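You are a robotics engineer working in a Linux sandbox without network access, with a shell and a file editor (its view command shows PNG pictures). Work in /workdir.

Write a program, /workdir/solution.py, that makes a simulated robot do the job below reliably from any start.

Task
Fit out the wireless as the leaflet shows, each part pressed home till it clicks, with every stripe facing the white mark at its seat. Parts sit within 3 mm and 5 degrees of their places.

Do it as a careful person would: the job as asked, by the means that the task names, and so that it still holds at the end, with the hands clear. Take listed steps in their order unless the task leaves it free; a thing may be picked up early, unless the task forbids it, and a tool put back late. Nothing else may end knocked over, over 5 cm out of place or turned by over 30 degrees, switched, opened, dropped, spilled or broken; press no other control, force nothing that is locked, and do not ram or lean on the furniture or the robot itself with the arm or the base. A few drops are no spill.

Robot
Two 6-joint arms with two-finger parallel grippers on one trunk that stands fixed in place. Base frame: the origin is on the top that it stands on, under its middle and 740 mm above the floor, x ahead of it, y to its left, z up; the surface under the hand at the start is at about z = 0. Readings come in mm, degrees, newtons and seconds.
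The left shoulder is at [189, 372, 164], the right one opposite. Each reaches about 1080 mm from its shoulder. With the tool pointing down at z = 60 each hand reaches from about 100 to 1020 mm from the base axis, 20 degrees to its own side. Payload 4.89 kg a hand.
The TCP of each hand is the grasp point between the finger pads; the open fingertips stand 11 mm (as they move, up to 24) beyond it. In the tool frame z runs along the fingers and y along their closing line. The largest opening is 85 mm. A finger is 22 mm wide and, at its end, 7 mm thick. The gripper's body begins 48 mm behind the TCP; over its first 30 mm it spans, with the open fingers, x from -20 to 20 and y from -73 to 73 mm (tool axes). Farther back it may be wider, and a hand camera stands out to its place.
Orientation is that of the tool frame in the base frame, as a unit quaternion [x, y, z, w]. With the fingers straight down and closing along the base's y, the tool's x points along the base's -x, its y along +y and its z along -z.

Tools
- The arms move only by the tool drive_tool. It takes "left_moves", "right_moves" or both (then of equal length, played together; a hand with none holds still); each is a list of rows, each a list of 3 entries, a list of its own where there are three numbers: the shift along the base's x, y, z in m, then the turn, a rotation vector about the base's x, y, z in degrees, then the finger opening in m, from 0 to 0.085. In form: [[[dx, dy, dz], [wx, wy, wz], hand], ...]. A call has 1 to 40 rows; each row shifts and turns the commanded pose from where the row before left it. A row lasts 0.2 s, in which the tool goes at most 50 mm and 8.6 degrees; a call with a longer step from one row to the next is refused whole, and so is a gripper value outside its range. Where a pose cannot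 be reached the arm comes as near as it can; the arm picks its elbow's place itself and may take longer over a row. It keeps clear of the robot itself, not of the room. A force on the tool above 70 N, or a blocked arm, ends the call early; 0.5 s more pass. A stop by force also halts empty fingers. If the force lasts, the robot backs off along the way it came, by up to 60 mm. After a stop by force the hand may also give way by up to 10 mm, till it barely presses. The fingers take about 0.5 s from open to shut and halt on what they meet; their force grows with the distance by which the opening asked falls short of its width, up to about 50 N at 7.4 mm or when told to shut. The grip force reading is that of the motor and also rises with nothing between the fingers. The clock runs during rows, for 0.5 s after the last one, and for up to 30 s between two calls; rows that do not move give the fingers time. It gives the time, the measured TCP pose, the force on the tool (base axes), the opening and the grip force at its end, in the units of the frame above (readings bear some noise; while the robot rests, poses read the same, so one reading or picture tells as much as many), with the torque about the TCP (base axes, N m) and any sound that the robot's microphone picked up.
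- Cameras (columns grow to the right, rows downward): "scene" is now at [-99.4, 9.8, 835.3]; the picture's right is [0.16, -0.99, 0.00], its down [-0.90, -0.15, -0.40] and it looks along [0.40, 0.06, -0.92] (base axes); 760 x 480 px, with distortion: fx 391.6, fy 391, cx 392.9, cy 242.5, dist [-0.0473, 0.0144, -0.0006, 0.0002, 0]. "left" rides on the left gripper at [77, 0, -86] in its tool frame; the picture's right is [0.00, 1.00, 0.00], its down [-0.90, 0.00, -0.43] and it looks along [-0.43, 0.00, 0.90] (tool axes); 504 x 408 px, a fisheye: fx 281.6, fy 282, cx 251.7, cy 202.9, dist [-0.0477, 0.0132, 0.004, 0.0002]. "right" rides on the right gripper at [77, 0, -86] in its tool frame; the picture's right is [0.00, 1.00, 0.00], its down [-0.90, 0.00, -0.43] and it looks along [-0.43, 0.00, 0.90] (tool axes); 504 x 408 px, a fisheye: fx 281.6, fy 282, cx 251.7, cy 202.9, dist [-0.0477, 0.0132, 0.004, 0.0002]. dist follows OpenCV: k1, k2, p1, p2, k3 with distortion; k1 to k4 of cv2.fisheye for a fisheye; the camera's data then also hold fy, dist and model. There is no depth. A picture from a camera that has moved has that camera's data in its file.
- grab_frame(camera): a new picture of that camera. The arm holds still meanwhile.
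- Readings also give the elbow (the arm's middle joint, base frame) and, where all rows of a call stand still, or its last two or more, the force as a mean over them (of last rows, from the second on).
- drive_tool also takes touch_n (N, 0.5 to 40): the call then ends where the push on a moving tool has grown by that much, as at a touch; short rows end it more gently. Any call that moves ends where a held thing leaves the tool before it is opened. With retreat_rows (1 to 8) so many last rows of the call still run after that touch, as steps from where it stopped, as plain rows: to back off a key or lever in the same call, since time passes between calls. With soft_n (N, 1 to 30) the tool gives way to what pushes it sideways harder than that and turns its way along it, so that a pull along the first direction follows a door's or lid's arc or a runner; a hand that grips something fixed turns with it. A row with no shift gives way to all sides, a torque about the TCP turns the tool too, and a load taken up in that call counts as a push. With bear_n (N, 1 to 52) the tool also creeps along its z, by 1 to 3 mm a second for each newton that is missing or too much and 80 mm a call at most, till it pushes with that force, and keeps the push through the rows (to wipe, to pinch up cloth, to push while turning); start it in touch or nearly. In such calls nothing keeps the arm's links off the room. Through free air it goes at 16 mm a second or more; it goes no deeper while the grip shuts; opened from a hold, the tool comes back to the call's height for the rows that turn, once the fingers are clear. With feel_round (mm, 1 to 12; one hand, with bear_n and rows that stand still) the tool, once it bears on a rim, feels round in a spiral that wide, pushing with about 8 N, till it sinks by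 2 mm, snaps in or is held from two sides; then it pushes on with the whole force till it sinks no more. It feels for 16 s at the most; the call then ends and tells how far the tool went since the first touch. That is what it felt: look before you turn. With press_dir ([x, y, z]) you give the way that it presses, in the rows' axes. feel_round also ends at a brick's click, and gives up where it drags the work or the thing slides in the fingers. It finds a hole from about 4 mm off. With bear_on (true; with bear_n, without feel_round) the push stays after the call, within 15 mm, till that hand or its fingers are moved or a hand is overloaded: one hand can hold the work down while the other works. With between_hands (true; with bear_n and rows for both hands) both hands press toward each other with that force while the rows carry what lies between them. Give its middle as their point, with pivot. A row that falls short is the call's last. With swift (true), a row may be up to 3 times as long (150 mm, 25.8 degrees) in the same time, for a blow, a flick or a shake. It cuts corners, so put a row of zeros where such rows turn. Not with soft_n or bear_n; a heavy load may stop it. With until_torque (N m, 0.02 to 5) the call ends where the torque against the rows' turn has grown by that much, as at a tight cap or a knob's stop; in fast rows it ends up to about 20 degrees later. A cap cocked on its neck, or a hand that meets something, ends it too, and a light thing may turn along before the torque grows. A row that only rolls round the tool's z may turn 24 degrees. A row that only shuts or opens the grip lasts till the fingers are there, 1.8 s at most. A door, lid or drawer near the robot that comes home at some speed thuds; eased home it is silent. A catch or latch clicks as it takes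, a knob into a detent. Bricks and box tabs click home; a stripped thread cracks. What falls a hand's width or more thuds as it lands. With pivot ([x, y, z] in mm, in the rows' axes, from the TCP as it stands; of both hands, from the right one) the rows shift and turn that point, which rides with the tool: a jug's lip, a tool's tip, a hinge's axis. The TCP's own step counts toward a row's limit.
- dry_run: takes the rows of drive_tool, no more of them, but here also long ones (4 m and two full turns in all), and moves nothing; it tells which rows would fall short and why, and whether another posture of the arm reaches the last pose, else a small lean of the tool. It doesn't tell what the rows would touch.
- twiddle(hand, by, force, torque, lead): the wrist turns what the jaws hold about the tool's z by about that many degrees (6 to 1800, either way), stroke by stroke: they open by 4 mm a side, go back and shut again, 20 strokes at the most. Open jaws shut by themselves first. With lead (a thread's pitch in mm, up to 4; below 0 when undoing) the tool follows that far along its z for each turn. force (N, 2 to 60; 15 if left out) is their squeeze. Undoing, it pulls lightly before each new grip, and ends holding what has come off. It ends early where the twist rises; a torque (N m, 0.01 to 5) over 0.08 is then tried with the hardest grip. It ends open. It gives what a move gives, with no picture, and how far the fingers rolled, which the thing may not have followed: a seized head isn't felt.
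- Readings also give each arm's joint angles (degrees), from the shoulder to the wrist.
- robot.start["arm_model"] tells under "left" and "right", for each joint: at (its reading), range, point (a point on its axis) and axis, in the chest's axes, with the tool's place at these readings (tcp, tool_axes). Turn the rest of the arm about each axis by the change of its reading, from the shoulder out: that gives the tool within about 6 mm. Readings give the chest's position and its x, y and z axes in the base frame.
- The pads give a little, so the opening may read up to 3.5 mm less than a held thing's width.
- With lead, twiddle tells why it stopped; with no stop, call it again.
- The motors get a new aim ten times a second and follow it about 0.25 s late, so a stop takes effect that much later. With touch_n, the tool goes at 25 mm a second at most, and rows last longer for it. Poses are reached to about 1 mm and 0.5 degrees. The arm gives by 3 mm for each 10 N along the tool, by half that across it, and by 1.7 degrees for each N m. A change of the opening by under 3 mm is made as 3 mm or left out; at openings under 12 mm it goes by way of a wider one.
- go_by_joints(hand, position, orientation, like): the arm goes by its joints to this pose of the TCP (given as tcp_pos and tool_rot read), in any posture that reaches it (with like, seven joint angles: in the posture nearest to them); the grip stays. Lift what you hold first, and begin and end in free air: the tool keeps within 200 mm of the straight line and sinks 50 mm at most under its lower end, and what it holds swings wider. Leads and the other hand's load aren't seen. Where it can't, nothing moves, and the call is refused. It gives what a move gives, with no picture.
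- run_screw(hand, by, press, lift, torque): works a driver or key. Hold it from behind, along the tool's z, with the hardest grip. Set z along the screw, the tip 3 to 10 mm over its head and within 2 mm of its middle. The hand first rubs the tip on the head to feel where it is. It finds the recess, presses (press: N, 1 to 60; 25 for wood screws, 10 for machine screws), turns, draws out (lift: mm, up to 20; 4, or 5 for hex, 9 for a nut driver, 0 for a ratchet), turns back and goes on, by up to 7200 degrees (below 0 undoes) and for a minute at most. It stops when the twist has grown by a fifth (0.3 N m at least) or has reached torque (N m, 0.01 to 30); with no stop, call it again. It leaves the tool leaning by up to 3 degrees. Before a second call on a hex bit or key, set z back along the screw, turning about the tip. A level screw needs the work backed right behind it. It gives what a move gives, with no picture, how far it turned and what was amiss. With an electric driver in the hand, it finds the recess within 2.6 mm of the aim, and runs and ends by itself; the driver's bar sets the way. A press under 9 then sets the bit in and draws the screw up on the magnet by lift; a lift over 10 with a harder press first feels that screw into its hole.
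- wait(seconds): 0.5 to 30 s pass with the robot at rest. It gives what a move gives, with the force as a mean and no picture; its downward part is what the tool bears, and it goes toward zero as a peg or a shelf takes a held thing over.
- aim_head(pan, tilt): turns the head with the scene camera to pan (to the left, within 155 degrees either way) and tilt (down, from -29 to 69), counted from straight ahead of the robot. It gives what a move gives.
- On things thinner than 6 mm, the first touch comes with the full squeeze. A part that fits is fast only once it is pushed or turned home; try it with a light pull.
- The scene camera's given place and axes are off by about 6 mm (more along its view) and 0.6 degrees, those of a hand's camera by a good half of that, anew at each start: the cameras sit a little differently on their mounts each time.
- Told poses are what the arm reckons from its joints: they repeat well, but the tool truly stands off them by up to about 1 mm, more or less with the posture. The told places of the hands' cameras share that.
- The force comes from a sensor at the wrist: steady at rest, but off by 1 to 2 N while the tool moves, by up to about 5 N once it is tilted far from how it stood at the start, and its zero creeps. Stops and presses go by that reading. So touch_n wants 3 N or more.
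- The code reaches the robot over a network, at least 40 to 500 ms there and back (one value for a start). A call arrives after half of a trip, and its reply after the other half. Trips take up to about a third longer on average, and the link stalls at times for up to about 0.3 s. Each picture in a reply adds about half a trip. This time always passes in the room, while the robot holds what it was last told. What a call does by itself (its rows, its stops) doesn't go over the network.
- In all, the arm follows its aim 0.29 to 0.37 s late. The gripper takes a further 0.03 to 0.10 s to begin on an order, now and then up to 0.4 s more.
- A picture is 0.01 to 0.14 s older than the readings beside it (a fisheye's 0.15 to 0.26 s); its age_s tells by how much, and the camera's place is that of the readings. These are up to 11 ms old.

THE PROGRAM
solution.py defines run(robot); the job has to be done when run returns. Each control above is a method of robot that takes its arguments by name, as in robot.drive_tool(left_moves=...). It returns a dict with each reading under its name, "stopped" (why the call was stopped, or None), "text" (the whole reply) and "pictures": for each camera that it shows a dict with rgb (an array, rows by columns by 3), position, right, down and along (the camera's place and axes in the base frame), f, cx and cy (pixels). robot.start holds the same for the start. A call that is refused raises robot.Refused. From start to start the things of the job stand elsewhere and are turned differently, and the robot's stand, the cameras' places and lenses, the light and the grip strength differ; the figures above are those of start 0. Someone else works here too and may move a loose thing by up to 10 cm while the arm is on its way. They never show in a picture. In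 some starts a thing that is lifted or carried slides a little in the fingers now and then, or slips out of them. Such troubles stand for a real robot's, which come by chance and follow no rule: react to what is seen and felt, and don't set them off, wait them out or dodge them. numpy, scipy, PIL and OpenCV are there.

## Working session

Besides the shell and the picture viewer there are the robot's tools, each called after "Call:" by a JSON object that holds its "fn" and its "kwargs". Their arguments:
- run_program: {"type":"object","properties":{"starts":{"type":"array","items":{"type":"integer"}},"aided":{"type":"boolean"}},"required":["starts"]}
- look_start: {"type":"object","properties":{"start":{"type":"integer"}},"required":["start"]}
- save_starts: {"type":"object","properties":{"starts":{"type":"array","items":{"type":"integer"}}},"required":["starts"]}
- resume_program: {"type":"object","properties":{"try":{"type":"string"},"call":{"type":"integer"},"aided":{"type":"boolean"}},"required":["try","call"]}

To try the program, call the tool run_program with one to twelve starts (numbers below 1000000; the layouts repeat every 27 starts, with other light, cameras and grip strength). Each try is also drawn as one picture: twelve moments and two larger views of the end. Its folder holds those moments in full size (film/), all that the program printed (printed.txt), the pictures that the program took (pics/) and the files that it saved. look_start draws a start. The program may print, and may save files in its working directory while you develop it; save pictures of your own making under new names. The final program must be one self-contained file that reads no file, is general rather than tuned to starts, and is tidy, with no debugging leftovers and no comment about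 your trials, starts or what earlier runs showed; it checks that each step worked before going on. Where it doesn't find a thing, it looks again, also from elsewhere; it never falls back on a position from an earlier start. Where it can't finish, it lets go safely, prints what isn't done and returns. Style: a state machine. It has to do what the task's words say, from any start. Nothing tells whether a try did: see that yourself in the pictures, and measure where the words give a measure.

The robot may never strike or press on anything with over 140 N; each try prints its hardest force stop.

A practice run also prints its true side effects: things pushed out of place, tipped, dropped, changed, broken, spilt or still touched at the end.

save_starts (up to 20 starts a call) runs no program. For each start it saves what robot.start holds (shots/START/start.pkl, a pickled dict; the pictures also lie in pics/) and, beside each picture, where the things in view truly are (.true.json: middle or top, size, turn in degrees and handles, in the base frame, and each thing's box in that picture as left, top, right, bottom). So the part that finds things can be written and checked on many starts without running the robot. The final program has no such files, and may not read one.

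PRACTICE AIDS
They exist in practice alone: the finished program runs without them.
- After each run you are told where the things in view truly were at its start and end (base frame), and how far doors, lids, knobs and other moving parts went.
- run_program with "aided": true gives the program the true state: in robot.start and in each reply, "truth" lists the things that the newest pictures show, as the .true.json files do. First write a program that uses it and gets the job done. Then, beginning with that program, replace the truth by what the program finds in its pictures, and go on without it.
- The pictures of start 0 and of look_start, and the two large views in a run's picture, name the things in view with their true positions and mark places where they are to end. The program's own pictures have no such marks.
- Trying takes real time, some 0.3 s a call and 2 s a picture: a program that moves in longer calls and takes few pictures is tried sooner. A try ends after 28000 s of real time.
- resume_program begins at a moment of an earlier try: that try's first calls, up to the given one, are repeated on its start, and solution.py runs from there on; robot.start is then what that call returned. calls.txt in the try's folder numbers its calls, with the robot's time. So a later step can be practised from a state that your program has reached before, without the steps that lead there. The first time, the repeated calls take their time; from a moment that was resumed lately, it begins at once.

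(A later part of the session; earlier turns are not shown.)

```bash
cd /workdir && wc -l src/*.py dev/*.py && cat src/a_base.py src/c_arm.py
```

```text
  103 src/a_base.py
  194 src/c_arm.py
  110 src/d_camera.py
  212 src/e_motion.py
  103 src/f_sight.py
   96 src/g_case.py
   25 dev/an_dry.py
   27 dev/an_dry2.py
   20 dev/camx.py
  101 dev/collect1.py
   36 dev/ds.py
   36 dev/exp_base.py
   17 dev/kin0.py
   27 dev/mock.py
   14 dev/t1.py
   12 dev/t2.py
 1133 total
"""Fit out the wireless: five valves, two coils, two cans, the dial and two knobs.

The program is a state machine (class Job). It surveys the bench with the hand cameras and
then takes the parts in the leaflet's order. One hand picks a lying part up and passes it
to the other, which holds it by its top. The free hand's camera measures how the part and
its stripe sit in that grip. The part is lowered into its seat by feel and pressed till it
is heard to click. All lengths are in mm, all angles in degrees.
"""
import itertools
from dataclasses import dataclass
from functools import cached_property

import cv2
import numpy as np
from scipy.optimize import least_squares
from scipy.sparse.csgraph import dijkstra
from scipy.spatial.transform import Rotation

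HANDS = ("left", "right")
X, Y, Z = np.eye(3)


# ---------------------------------------------------------------- poses

def unit(v):
    v = np.asarray(v, float)
    return v / (np.linalg.norm(v, axis=-1, keepdims=True) + 1e-12)


def heading(angle):
    """The level direction at this angle from x."""
    a = np.radians(angle)
    return np.stack([np.cos(a), np.sin(a), np.zeros_like(a)], -1)


def bearing(v):
    return np.degrees(np.arctan2(v[..., 1], v[..., 0]))


def wrap(angle):
    return (angle + 180.0) % 360.0 - 180.0


def angle_between(a, b):
    return np.degrees(np.arccos(np.clip(np.sum(unit(a) * unit(b), -1), -1, 1)))


def shift(v):
    pose = np.eye(4)
    pose[:3, 3] = v
    return pose


def turn(rotvec):
    pose = np.eye(4)
    pose[:3, :3] = cv2.Rodrigues(np.radians(np.asarray(rotvec, float)))[0]
    return pose


def frame(origin, z, x=None):
    """The pose at origin with this z axis, and with its x axis as near to x as can be."""
    z = unit(z)
    if x is None:
        x = X if abs(z[0]) < 0.8 else Y
    y = unit(np.cross(z, x))
    pose = shift(origin)
    pose[:3, :3] = np.stack([np.cross(y, z), y, z], 1)
    return pose


def upright(origin, yaw):
    return frame(origin, Z, heading(yaw))


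def inverse(pose):
    return np.linalg.inv(pose)


def transform(pose, points):
    return np.asarray(points, float) @ pose[:3, :3].T + pose[:3, 3]


def difference(a, b):
    """Shift and rotation vector, in base axes, that lead from pose a to pose b."""
    rotvec = Rotation.from_matrix(b[:3, :3] @ a[:3, :3].T).as_rotvec(degrees=True)
    return b[:3, 3] - a[:3, 3], rotvec


def between(a, b, count):
    """Evenly spaced poses after a, up to b."""
    step, rotvec = difference(a, b)
    poses = np.tile(a, (count, 1, 1))
    for pose, share in zip(poses, np.arange(1, count + 1) / count):
        pose[:3, :3] = turn(rotvec * share)[:3, :3] @ a[:3, :3]
        pose[:3, 3] += step * share
    return poses




def grid(xs, ys, z=0.0):
    """Points on a level grid: a row for each y, a column for each x."""
    return np.stack(np.meshgrid(xs, ys, [z]), -1)[:, :, 0].astype(float)
# ---------------------------------------------------------------- the robot's body

SHOULDER = np.array([60.0, -420.0, 164.0])  # of the right arm; the left is its mirror image
UPPER_ARM, FOREARM, WRIST_SIDE, WRIST_LINK, TOOL_LENGTH = 425.0, 392.0, 134.0, 100.0, 242.0
JOINT_LOW = np.array([-120.0, -70.0, 12.0, -60.0, 16.0, -172.0])
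JOINT_HIGH = np.array([120.0, 95.0, 161.0, 230.0, 164.0, 172.0])
JOINT_TRAVEL = np.array([9.0, 10.0, 7.0, 4.0, 4.0, 1.6])  # mm that a degree moves the arm
FULLY_OPEN = 85.0


def mirror(hand, poses):
    flip = np.array([1.0, -1.0 if hand == "left" else 1.0, 1.0, 1.0])
    return poses * flip[:, None] * flip


def arm_chain(q):
    """Joint places, the sideways axis and the tool poses of a right arm at angles q (n x 6)."""
    j1, j2, j3, j4, j5, j6 = np.radians(q).T[..., None]
    out = np.cos(j1) * X + np.sin(j1) * Y
    side = np.cos(j1) * Y - np.sin(j1) * X
    pitch = j2 + j3 - j4
    link = np.cos(pitch) * out - np.sin(pitch) * Z
    elbow = SHOULDER + UPPER_ARM * (np.sin(j2) * out + np.cos(j2) * Z)
    wrist = elbow + FOREARM * (np.sin(j2 + j3) * out + np.cos(j2 + j3) * Z)
    centre = wrist + WRIST_SIDE * side + WRIST_LINK * link
    z = np.cos(j5) * side - np.sin(j5) * (np.sin(pitch) * out + np.cos(pitch) * Z)
    x = -np.cos(j6) * link - np.sin(j6) * np.cross(z, link)
    poses = np.tile(np.eye(4), (len(q), 1, 1))
    poses[:, :3] = np.stack([x, np.cross(z, x), z, centre + TOOL_LENGTH * z], 2)
    return elbow, wrist, centre, side, poses


def tool_poses(hand, q):
    return mirror(hand, arm_chain(np.atleast_2d(q))[-1])


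def joint_angles(hand, poses):
    """Elbow-up joint angles (n x 6) for tool poses; a row is NaN where there are none."""
    poses = mirror(hand, np.reshape(poses, (-1, 4, 4)))
    x, z = poses[:, :3, 0], poses[:, :3, 2]
    centre = poses[:, :3, 3] - TOOL_LENGTH * z - SHOULDER
    with np.errstate(invalid="ignore"):
        reach = np.sqrt(centre[:, 0] ** 2 + centre[:, 1] ** 2 - WRIST_SIDE ** 2)
        j1 = np.radians(wrap(bearing(centre))) - np.arctan2(WRIST_SIDE, reach)
        out = heading(np.degrees(j1))
        side = np.cross(Z, out)
        j5 = np.arccos(np.sum(z * side, 1))
        pitch = np.arctan2(-np.sum(z * out, 1), -z[:, 2])
        link = np.cos(pitch)[:, None] * out - np.sin(pitch)[:, None] * Z
        j6 = np.arctan2(-np.sum(x * np.cross(z, link), 1), -np.sum(x * link, 1))
        far, high = reach - WRIST_LINK * np.cos(pitch), centre[:, 2] + WRIST_LINK * np.sin(pitch)
        j3 = np.arccos((far ** 2 + high ** 2 - UPPER_ARM ** 2 - FOREARM ** 2) / (2 * UPPER_ARM * FOREARM))
        j2 = np.arctan2(far, high) - np.arctan2(FOREARM * np.sin(j3), UPPER_ARM + FOREARM * np.cos(j3))
    q = np.degrees(np.stack([j1, j2, j3, j2 + j3 - pitch, j5, j6], 1))
    q[~(np.all((q >= JOINT_LOW) & (q <= JOINT_HIGH), 1) & (reach > 40))] = np.nan
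    return q


def beads(a, b, count, radius):
    """Balls (x, y, z, radius) in a row from a to b."""
    share = np.linspace(0, 1, count)[:, None]
    centres = np.asarray(a, float)[..., None, :] * (1 - share) + np.asarray(b, float)[..., None, :] * share
    return np.concatenate([centres, np.full(centres.shape[:-1] + (1,), radius)], -1)


def link_balls(hand, q):
    """Balls that fill the arm's links (n x k x 4); the first NEAR_LINKS end at the elbow."""
    elbow, wrist, centre, side, poses = arm_chain(np.atleast_2d(q))
    z = poses[:, :3, 2]
    balls = np.concatenate([
        beads(SHOULDER + 60 * side, SHOULDER + 158 * side, 3, 62),
        beads(SHOULDER + 138 * side, elbow + 138 * side, 10, 53),
        beads(elbow + 27 * side, elbow + 147 * side, 4, 58),
        beads(elbow + 7 * side, wrist + 7 * side, 10, 42),
        beads(wrist - 13 * side, wrist + WRIST_SIDE * side, 5, 43),
        beads(wrist + WRIST_SIDE * side, centre, 4, 43),
        beads(centre - 20 * z, centre + 100 * z, 5, 43)], 1)
    return balls * [1, -1 if hand == "left" else 1, 1, 1]


NEAR_LINKS, FAR_LINKS, ALL_LINKS = 13, 24, 41


def fingertip(width):
    """How far the fingertips stand beyond the TCP at this opening."""
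    return 11.0 + np.sqrt(57.15 ** 2 - (width / 2 - 4.9) ** 2) - 43.04


def hand_balls(width):
    """Balls that fill the gripper and its camera, in the tool frame."""
    tip, inner = fingertip(width), width / 2
    knuckle = np.array([0, inner + 25.7, tip - 51])
    finger = [beads([x, inner + 3.5, tip - 3.5], [x, inner + 3.5, tip - 34], 6, 3.5) for x in (-7.8, -2.6, 2.6, 7.8)]
    for x in (-3.5, 3.5):
        finger.append(beads([x, inner + 8, tip - 11], [x, inner + 8, tip - 32], 4, 5.6))
        finger.append(beads([x, inner + 13, tip - 39], knuckle + 2 * x * X, 3, 6.5))
        finger.append(beads(knuckle + 2 * x * X, [2 * x, 62, -88], 5, 10.0))
        finger.append(beads([3 * x, inner + 10, tip - 46], [3 * x, 13, -75], 4, 8.0))
    finger = np.concatenate(finger)
    body = [beads([0, -28, -70], [0, 28, -70], 3, 22.0), beads([0, -45, -92], [0, 45, -92], 2, 20.0),
            beads([0, 0, -104], [0, 0, -135], 2, 42.0), beads([42, 0, -135], [78, 0, -105], 3, 16.0),
            beads([80, 0, -96], [80, 0, -96], 1, 23.0), beads([-40, 0, -128], [-40, 0, -128], 1, 18.0)]
    return np.concatenate([finger, finger * [1, -1, 1, 1]] + body)


def place_balls(poses, balls):
    """Balls given in a frame, for each pose of that frame (n x k x 4)."""
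    poses = np.reshape(poses, (-1, 4, 4))
    centres = balls[:, :3] @ poses[:, :3, :3].transpose(0, 2, 1) + poses[:, None, :3, 3]
    return np.concatenate([centres, np.broadcast_to(balls[:, 3:], centres.shape[:2] + (1,))], 2)


def bounds(balls):
    return (balls[..., :3] - balls[..., 3:]).min(-2), (balls[..., :3] + balls[..., 3:]).max(-2)


def near_balls(balls, others, far):
    """Those of the balls (n x k x 4) that come near the others in any of the n arrangements."""
    low, high = bounds(others)
    reach = balls[..., 3:] + far
    near = (balls[..., :3] > low[:, None] - reach) & (balls[..., :3] < high[:, None] + reach)
    return balls[:, near.all(2).any(0)]


def ball_gap(a, b, far=60.0):
    """The least gap (up to far) between two sets of balls (n x k x 4; n may be 1), for each n."""
    count = max(len(a), len(b))
    a, b = near_balls(a, b, far), near_balls(b, a, far)
    gap = np.full(count, far)
    if a.size and b.size:
        a, b = (np.broadcast_to(c.astype(np.float32), (count,) + c.shape[1:]) for c in (a, b))
        for i in range(0, count, 64):
            p, q = a[i:i + 64], b[i:i + 64]
            square = (np.sum(p[..., :3] ** 2, 2)[..., None] + np.sum(q[..., :3] ** 2, 2)[:, None]
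                      - 2 * p[..., :3] @ q[..., :3].transpose(0, 2, 1))
            gap[i:i + 64] = (np.sqrt(np.abs(square)) - p[..., 3:] - q[:, None, :, 3]).min((1, 2))
    return np.minimum(gap, far)


@dataclass
class Solid:
    """A box, or a cylinder along z, about the origin of its pose."""
    pose: np.ndarray
    half: tuple
    round: bool = False

    def distance(self, points):
        p = np.abs((points - self.pose[:3, 3]) @ self.pose[:3, :3])
        if self.round:
            p = np.stack([np.hypot(p[..., 0], p[..., 1]), p[..., 2]], -1) - self.half[1:]
        else:
            p = p - self.half
        return np.linalg.norm(np.maximum(p, 0), axis=-1) + np.minimum(p.max(-1), 0)

    def hides(self, eye, points):
        """Whether the box stands between the eye and the points."""
        start = (points - self.pose[:3, 3]) @ self.pose[:3, :3]
        way = (eye - points) @ self.pose[:3, :3] + 1e-9
        middle, spread = -start / way, np.abs(self.half / way)
        enter, leave = (middle - spread).max(-1), (middle + spread).min(-1)
        return (enter < leave) & (leave > 0) & (enter < 1)


def box(pose, centre, size):
    return Solid(pose @ shift(centre), tuple(np.array(size) / 2))


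def cylinder(pose, low, high, radius):
    return Solid(pose @ shift(Z * (low + high) / 2), (radius, radius, (high - low) / 2), True)


def solid_gap(balls, solids, far=60.0):
    """The least gap (up to far) between balls (n x k x 4) and solids, for each n."""
    gap = np.full(len(balls), far)
    low, high = bounds(balls)
    for solid in solids:
        centre, extent = solid.pose[:3, 3], np.abs(solid.pose[:3, :3]) @ solid.half
        near = np.all((low < centre + extent + far) & (high > centre - extent - far), 1)
        if near.any():
            gaps = solid.distance(balls[near, :, :3]) - balls[near, :, 3]
            gap[near] = np.minimum(gap[near], gaps.min(1))
    return gap


def column(hand):
    foot = shift([SHOULDER[0], SHOULDER[1] * (-1 if hand == "left" else 1), 0])
    return [cylinder(foot, 0, 100, 76), cylinder(foot, 0, 240, 62)]


MAST = [cylinder(np.eye(4), 0, 30, 40), cylinder(frame([10, 0, 0], [-0.23, 0, 1]), 0, 880, 25)]


COLUMN_BALLS = np.concatenate([beads([60, y, 25], [60, y, 190], 7, 60) for y in (-420, 420)]
                              + [beads([15, 0, 30], [-60, 0, 400], 9, 38)])
```

```bash
cd /workdir && cat src/d_camera.py src/e_motion.py
```

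```text
# ---------------------------------------------------------------- cameras

def picture_pose(picture):
    return frame(picture["position"], picture["along"], picture["right"])


class Camera:
    """The fisheye on a hand. Its true seat is the told one times a correction."""

    CLEAR_SIGHT = unit([0.0, -0.25, 1.0])  # the middle of what the fingers leave free

    def __init__(self, picture, tool):
        self.focal = np.array([picture["f"], picture["fy"]])
        self.centre = np.array([picture["cx"], picture["cy"]])
        self.dist = np.array(picture["dist"], float)
        self.shape = picture["rgb"].shape[:2]
        self.mount = inverse(tool) @ picture_pose(picture)
        self.correction = np.eye(4)

    def stretch(self, angle):
        k, t = self.dist, angle * angle
        return 1 + t * (k[0] + t * (k[1] + t * (k[2] + t * k[3])))

    def pixels(self, local):
        across = np.hypot(local[..., 0], local[..., 1]) + 1e-9
        angle = np.minimum(np.arctan2(across, local[..., 2]), 1.7)
        return local[..., :2] * (angle * self.stretch(angle) / across)[..., None] * self.focal + self.centre

    def sees(self, pixels, border=3):
        """Whether the pixels lie in the picture, short of its black corners."""
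        inside = np.all((pixels > border) & (pixels < np.array(self.shape[::-1]) - 1 - border), -1)
        return inside & (np.linalg.norm(pixels - self.centre, axis=-1) < 290 - border)

    def aims(self, target, distances, sights, yaws):
        """Tool poses that have the target in clear sight, along each of the lines of sight."""
        eye = self.mount[:3, 3]
        sight = frame(eye, self.mount[:3, :3] @ self.CLEAR_SIGHT, X)
        return np.array([frame(target - distance * unit(line), line) @ turn(Z * yaw) @ inverse(sight)
                         for distance in distances for line in sights for yaw in yaws])


class View:
    """A picture, with the distance at which the robot blocks the sight at each pixel."""

    def __init__(self, camera, picture, robot_balls):
        self.camera, self.rgb, self.told = camera, picture["rgb"], picture_pose(picture)
        self.tool = self.told @ inverse(camera.mount)
        self.balls = robot_balls
        self.blocked = self.shadow(np.concatenate([robot_balls, COLUMN_BALLS]))

    @property
    def pose(self):
        return self.told @ self.camera.correction

    @property
    def eye(self):
        return self.pose[:3, 3]

    def project(self, points):
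        pose = self.pose
        return self.camera.pixels((points - pose[:3, 3]) @ pose[:3, :3])

    def shadow(self, balls):
        depth = np.full(self.camera.shape, 5000, np.uint16)
        offset = balls[:, :3] - self.eye
        distance, pixels = np.linalg.norm(offset, axis=1), self.project(balls[:, :3])
        for i in np.argsort(balls[:, 3] - distance):
            if distance[i] > balls[i, 3] + 10 and offset[i] @ self.pose[:3, 2] > 0:
                size = self.camera.focal[0] * np.arcsin((balls[i, 3] + 1.5) / distance[i]) * 1.05 + 1
                cv2.circle(depth, pixels[i].round().astype(int).tolist(), int(size), int(distance[i]), -1)
        return depth

    def shows(self, points, pixels=None):
        """Whether the points are in the picture and not behind the robot."""
        pixels = self.project(points) if pixels is None else pixels
        blocked = lookup(self.blocked, pixels, cv2.INTER_NEAREST)
        return self.camera.sees(pixels) & (blocked > np.linalg.norm(points - self.eye, axis=-1))

    @cached_property
    def grey(self):
        return np.log(self.rgb.mean(2, dtype=np.float32) + 20)

    @cached_property
    def tones(self):
        """Log brightness, redness and blueness of each pixel, less those of the bench's wood near it."""
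        tones = np.log(self.rgb + np.float32(6)) @ np.float32([[1 / 3, 1, 0], [1 / 3, -1, -1], [1 / 3, 0, 1]])
        bench = grid(np.arange(0, 680, 20), np.arange(-600, 600, 20))
        samples = lookup(tones, self.project(bench))[self.shows(bench)]
        samples = samples[np.all(np.abs(samples - WOOD_TONES) < [1.0, 0.14, 0.12], 1)]
        usual = np.median(samples, 0) if len(samples) > 10 else WOOD_TONES
        wood, small = usual, cv2.resize(tones, None, fx=0.25, fy=0.25, interpolation=cv2.INTER_AREA)
        for limits, blur in (([1.0, 0.08, 0.11], 16), ([0.9, 0.055, 0.09], 9), ([0.8, 0.045, 0.08], 5)):
            mask = np.all(np.abs(small - wood) < limits, 2, keepdims=True).astype(np.float32)
            sums = cv2.GaussianBlur(np.concatenate([small * mask, mask], 2), (0, 0), blur)
            wood = (sums[..., :3] + 0.03 * wood) / (sums[..., 3:] + 0.03)
        return tones - cv2.resize(wood.astype(np.float32), tones.shape[1::-1])


WOOD_TONES = np.array([4.95, 0.2, -0.32])


def lookup(image, pixels, how=cv2.INTER_LINEAR):
    """The image's values at pixels of any shape."""
    count = pixels.size // 2
    rows = np.zeros((count // 512 + 1, 512, 2), np.float32)
    rows.reshape(-1, 2)[:count] = pixels.reshape(-1, 2)
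    values = cv2.remap(image, rows, None, how, borderMode=cv2.BORDER_REPLICATE)
    return values.reshape((-1,) + image.shape[2:])[:count].reshape(pixels.shape[:-1] + image.shape[2:])


# ---------------------------------------------------------------- moving

class Trouble(Exception):
    """A step did not work out."""


NO_BALLS = np.zeros((0, 4))
TRANSIT_GAP = 25.0
PARKED = np.array([[j1, j2, j3, j2 + j3, 90.0, 0.0] for j1 in range(-60, 81, 20)
                   for j2 in (-25, -10, 5, 20) for j3 in (50, 70, 90, 105) if j2 + j3 < 95])


class Arm:
    """What is known of one arm: its readings, the opening it was told and what it holds."""

    def __init__(self, hand, start):
        self.hand, self.other = hand, None
        self.read(start)
        self.opening, self.load = FULLY_OPEN, NO_BALLS
        self.camera = Camera(start["pictures"][hand], self.pose)

    def read(self, reply):
        self.pose = shift(reply[self.hand + "_tcp_pos"])
        self.pose[:3, :3] = Rotation.from_quat(reply[self.hand + "_tool_rot"]).as_matrix()
        self.q = np.delete(np.array(reply[self.hand + "_joint angles"], float), 2)
        self.width = float(np.clip(reply[self.hand + "_width"], 0, FULLY_OPEN))
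        self.force = np.array(reply[self.hand + "_wrist_force"], float)

    def tool_balls(self):
        return np.concatenate([hand_balls(self.width), self.load])

    def balls(self, q=None, tool=None):
        """The links and the hand with its load, as they stand or at each row of q."""
        poses = self.pose if q is None else tool_poses(self.hand, q)
        tool = place_balls(poses, self.tool_balls() if tool is None else tool)
        return np.concatenate([link_balls(self.hand, self.q if q is None else q), tool], 1)

    def spare_room(self, balls, solids):
        """Room beyond the margins that the links need to all else, and the hand to the robot's body."""
        links, tool = balls[:, :ALL_LINKS], balls[:, ALL_LINKS:]
        own = column(self.hand)
        return np.min([solid_gap(links[:, 3:], solids) - 15,
                       ball_gap(tool, links[:, :NEAR_LINKS]) - 25,
                       ball_gap(links[:, FAR_LINKS + 3:], links[:, :NEAR_LINKS - 3]) - 25,
                       solid_gap(links[:, FAR_LINKS:], own) - 28, solid_gap(tool, own) - 21,
                       solid_gap(balls, column(self.other.hand) + MAST) - 20], 0)

    def travel_cost(self, q):
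        return np.linalg.norm((q - self.q) * JOINT_TRAVEL, axis=-1)


def joint_line(a, b, step):
    count = max(1, int(np.ceil(np.linalg.norm((b - a) * JOINT_TRAVEL) / step)))
    return a + np.arange(1, count + 1)[:, None] / count * (b - a)


def pose_line(a, b, step=45.0):
    move, rotvec = difference(a, b)
    return between(a, b, max(1, int(np.ceil(max(np.linalg.norm(move) / step, np.linalg.norm(rotvec) / 8)))))


def as_rows(start, poses):
    """Steps (shift, turn) that lead through the poses, each as long as a row may be."""
    steps, last = [], start
    for pose, following in zip(poses, list(poses[1:]) + [None]):
        if following is not None:
            move, rotvec = difference(last, following)
            if np.linalg.norm(move) < 45 and np.linalg.norm(rotvec) < 8:
                continue
        for part in pose_line(last, pose):
            steps.append(difference(last, part))
            last = part
    return steps


class Body:
    """The two arms: reads them, plans their ways past the things on the bench, and drives them."""

    def __init__(self, robot, bench):
        self.robot, self.bench = robot, bench
        self.left, self.right = self.arms = [Arm(hand, robot.start) for hand in HANDS]
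        self.left.other, self.right.other = self.right, self.left
        self.rng = np.random.default_rng(0)
        self.stopped, self.heard = None, ""

    def run_rows(self, arm, steps, rest=2, **options):
        """Plays the steps, then rests. Returns whether they ran to their end."""
        steps = list(steps) + [(np.zeros(3), np.zeros(3))] * rest
        rows = [[(move / 1000).tolist(), rotvec.tolist(), arm.opening / 1000] for move, rotvec in steps]
        self.heard = ""
        for first in range(0, len(rows), 40):
            reply = self.robot.drive_tool(**{arm.hand + "_moves": rows[first:first + 40]}, **options)
            for each in self.arms:
                each.read(reply)
            self.stopped = reply["stopped"]
            self.heard += str(reply.get("heard") or "")
            if self.stopped:
                return False
        return True

    def follow(self, arm, poses, rest=2, **options):
        """Drives through the poses; anything that keeps the hand from the last is trouble."""
        if not self.run_rows(arm, as_rows(arm.pose, poses), rest, **options):
            raise Trouble(f"the {arm.hand} arm was stopped: {self.stopped}")
        move, rotvec = difference(arm.pose, poses[-1])
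        if np.linalg.norm(move) > 8 or np.linalg.norm(rotvec) > 4:
            raise Trouble(f"the {arm.hand} arm fell short")

    def glide(self, arm, goal, rest=2, **options):
        self.follow(arm, pose_line(arm.pose, goal), rest, **options)

    def settle(self, arm, goal):
        """Takes out what is left of the way to a pose."""
        move, rotvec = difference(arm.pose, goal)
        if np.linalg.norm(move) > 0.4 or np.linalg.norm(rotvec) > 0.25:
            self.glide(arm, goal)

    def set_opening(self, arm, opening):
        arm.opening = float(np.clip(opening, 0, FULLY_OPEN))
        self.run_rows(arm, [], rest=3)

    def look(self, arm):
        picture = self.robot.grab_frame(camera=arm.hand)["pictures"][arm.hand]
        return View(arm.camera, picture, np.concatenate([each.balls()[0] for each in self.arms]))

    def route(self, arm, goal, mind_other):
        """Joint angles along a free way to the goal's, or None."""
        solids, tool, other = self.bench.solids(), arm.tool_balls(), arm.other.balls()

        def gaps(q):
            balls = arm.balls(q, tool)
            return np.stack([arm.spare_room(balls, solids), solid_gap(balls[:, ALL_LINKS:], solids),
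                             ball_gap(balls, other) if mind_other else np.full(len(q), 60.0)], 1)

        needed = np.minimum([0.0, TRANSIT_GAP, TRANSIT_GAP], gaps(np.array([arm.q, goal])).min(0) - 2)

        def free(q):
            return np.all(gaps(q) >= needed, 1)

        direct = joint_line(arm.q, goal, 30)
        if free(direct).all():
            return direct
        nodes = self.waypoints(arm, goal)
        nodes = np.concatenate([[arm.q, goal], nodes[free(nodes)]])
        lengths = np.linalg.norm((nodes[:, None] - nodes) * JOINT_TRAVEL, axis=2) + 60
        lengths[0, 1] = lengths[1, 0] = np.inf
        passed = set()
        for _ in range(120):
            before = dijkstra(lengths, indices=1, return_predecessors=True)[1]
            if before[0] < 0:
                break
            chain = [0]
            while chain[-1] != 1:
                chain.append(before[chain[-1]])
            for a, b in zip(chain, chain[1:]):
                if (a, b) not in passed:
                    if not free(joint_line(nodes[a], nodes[b], 30)).all():
                        lengths[a, b] = lengths[b, a] = np.inf
                        break
                    passed.add((a, b))
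            else:
                return np.concatenate([joint_line(nodes[a], nodes[b], 30) for a, b in zip(chain, chain[1:])])
        return None

    def waypoints(self, arm, goal):
        """Postures that a detour may pass: the ends and the way between them, raised and scattered."""
        shares = np.concatenate([[0, 0, 0, 1, 1, 1], self.rng.uniform(0, 1, 60)])[:, None]
        q = arm.q + shares * (goal - arm.q)
        q[6:] += self.rng.normal(0, 1, (60, 6)) * [12, 8, 8, 10, 8, 15]
        poses = tool_poses(arm.hand, q)
        poses[:, 2, 3] += np.concatenate([[50, 120, 220] * 2, self.rng.uniform(0, 220, 60)])
        q = joint_angles(arm.hand, poses)
        return q[~np.isnan(q[:, 0])]

    def go_along(self, arm, way, last, rest):
        fine = np.concatenate([joint_line(a, b, 8) for a, b in zip([arm.q, *way], way)])
        poses = tool_poses(arm.hand, fine)
        poses[-1] = poses[-1] if last is None else last
        self.follow(arm, poses, rest)

    def make_way(self, arm, balls):
        """Parks the arm clear of the balls (n x k x 4), unless it is clear of them already."""
        balls = balls[::max(1, len(balls) // 12)][None, :, :].reshape(1, -1, 4)
        if ball_gap(arm.balls(), balls)[0] >= 40:
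            return
        parked = PARKED.copy()
        parked[:, 5] = arm.q[5]
        places, solids = arm.balls(parked), self.bench.solids()
        gap = np.minimum(ball_gap(places, balls), ball_gap(places, arm.other.balls()))
        fits = (arm.spare_room(places, solids) > 0) & (solid_gap(places[:, ALL_LINKS:], solids) > TRANSIT_GAP)
        cost = np.where(fits & (gap > TRANSIT_GAP), arm.travel_cost(parked) - 30 * gap, np.inf)
        for best in np.argsort(cost)[:3]:
            way = self.route(arm, parked[best], True) if np.isfinite(cost[best]) else None
            if way is not None:
                return self.go_along(arm, way, None, 1)

    def travel(self, arm, goal, rest=2, keep_other=False, then=None):
        """Goes to a pose by a free way. The other arm makes way, also for the poses in then, unless it is kept."""
        q = joint_angles(arm.hand, goal)[0]
        way = None if np.isnan(q[0]) else self.route(arm, q, keep_other)
        if way is not None and not keep_other:
            swept = arm.balls(way)
            later = [] if then is None else [arm.balls(joint_angles(arm.hand, then))]
            self.make_way(arm.other, np.concatenate([swept[::-1]] + later))
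            gaps = ball_gap(swept, arm.other.balls())
            if gaps.min() < min(TRANSIT_GAP, gaps[0] - 2):
                way = self.route(arm, q, True) if gaps[-1] > 20 else None
        if way is None:
            raise Trouble(f"no free way for the {arm.hand} arm")
        self.go_along(arm, way, goal, rest)
```

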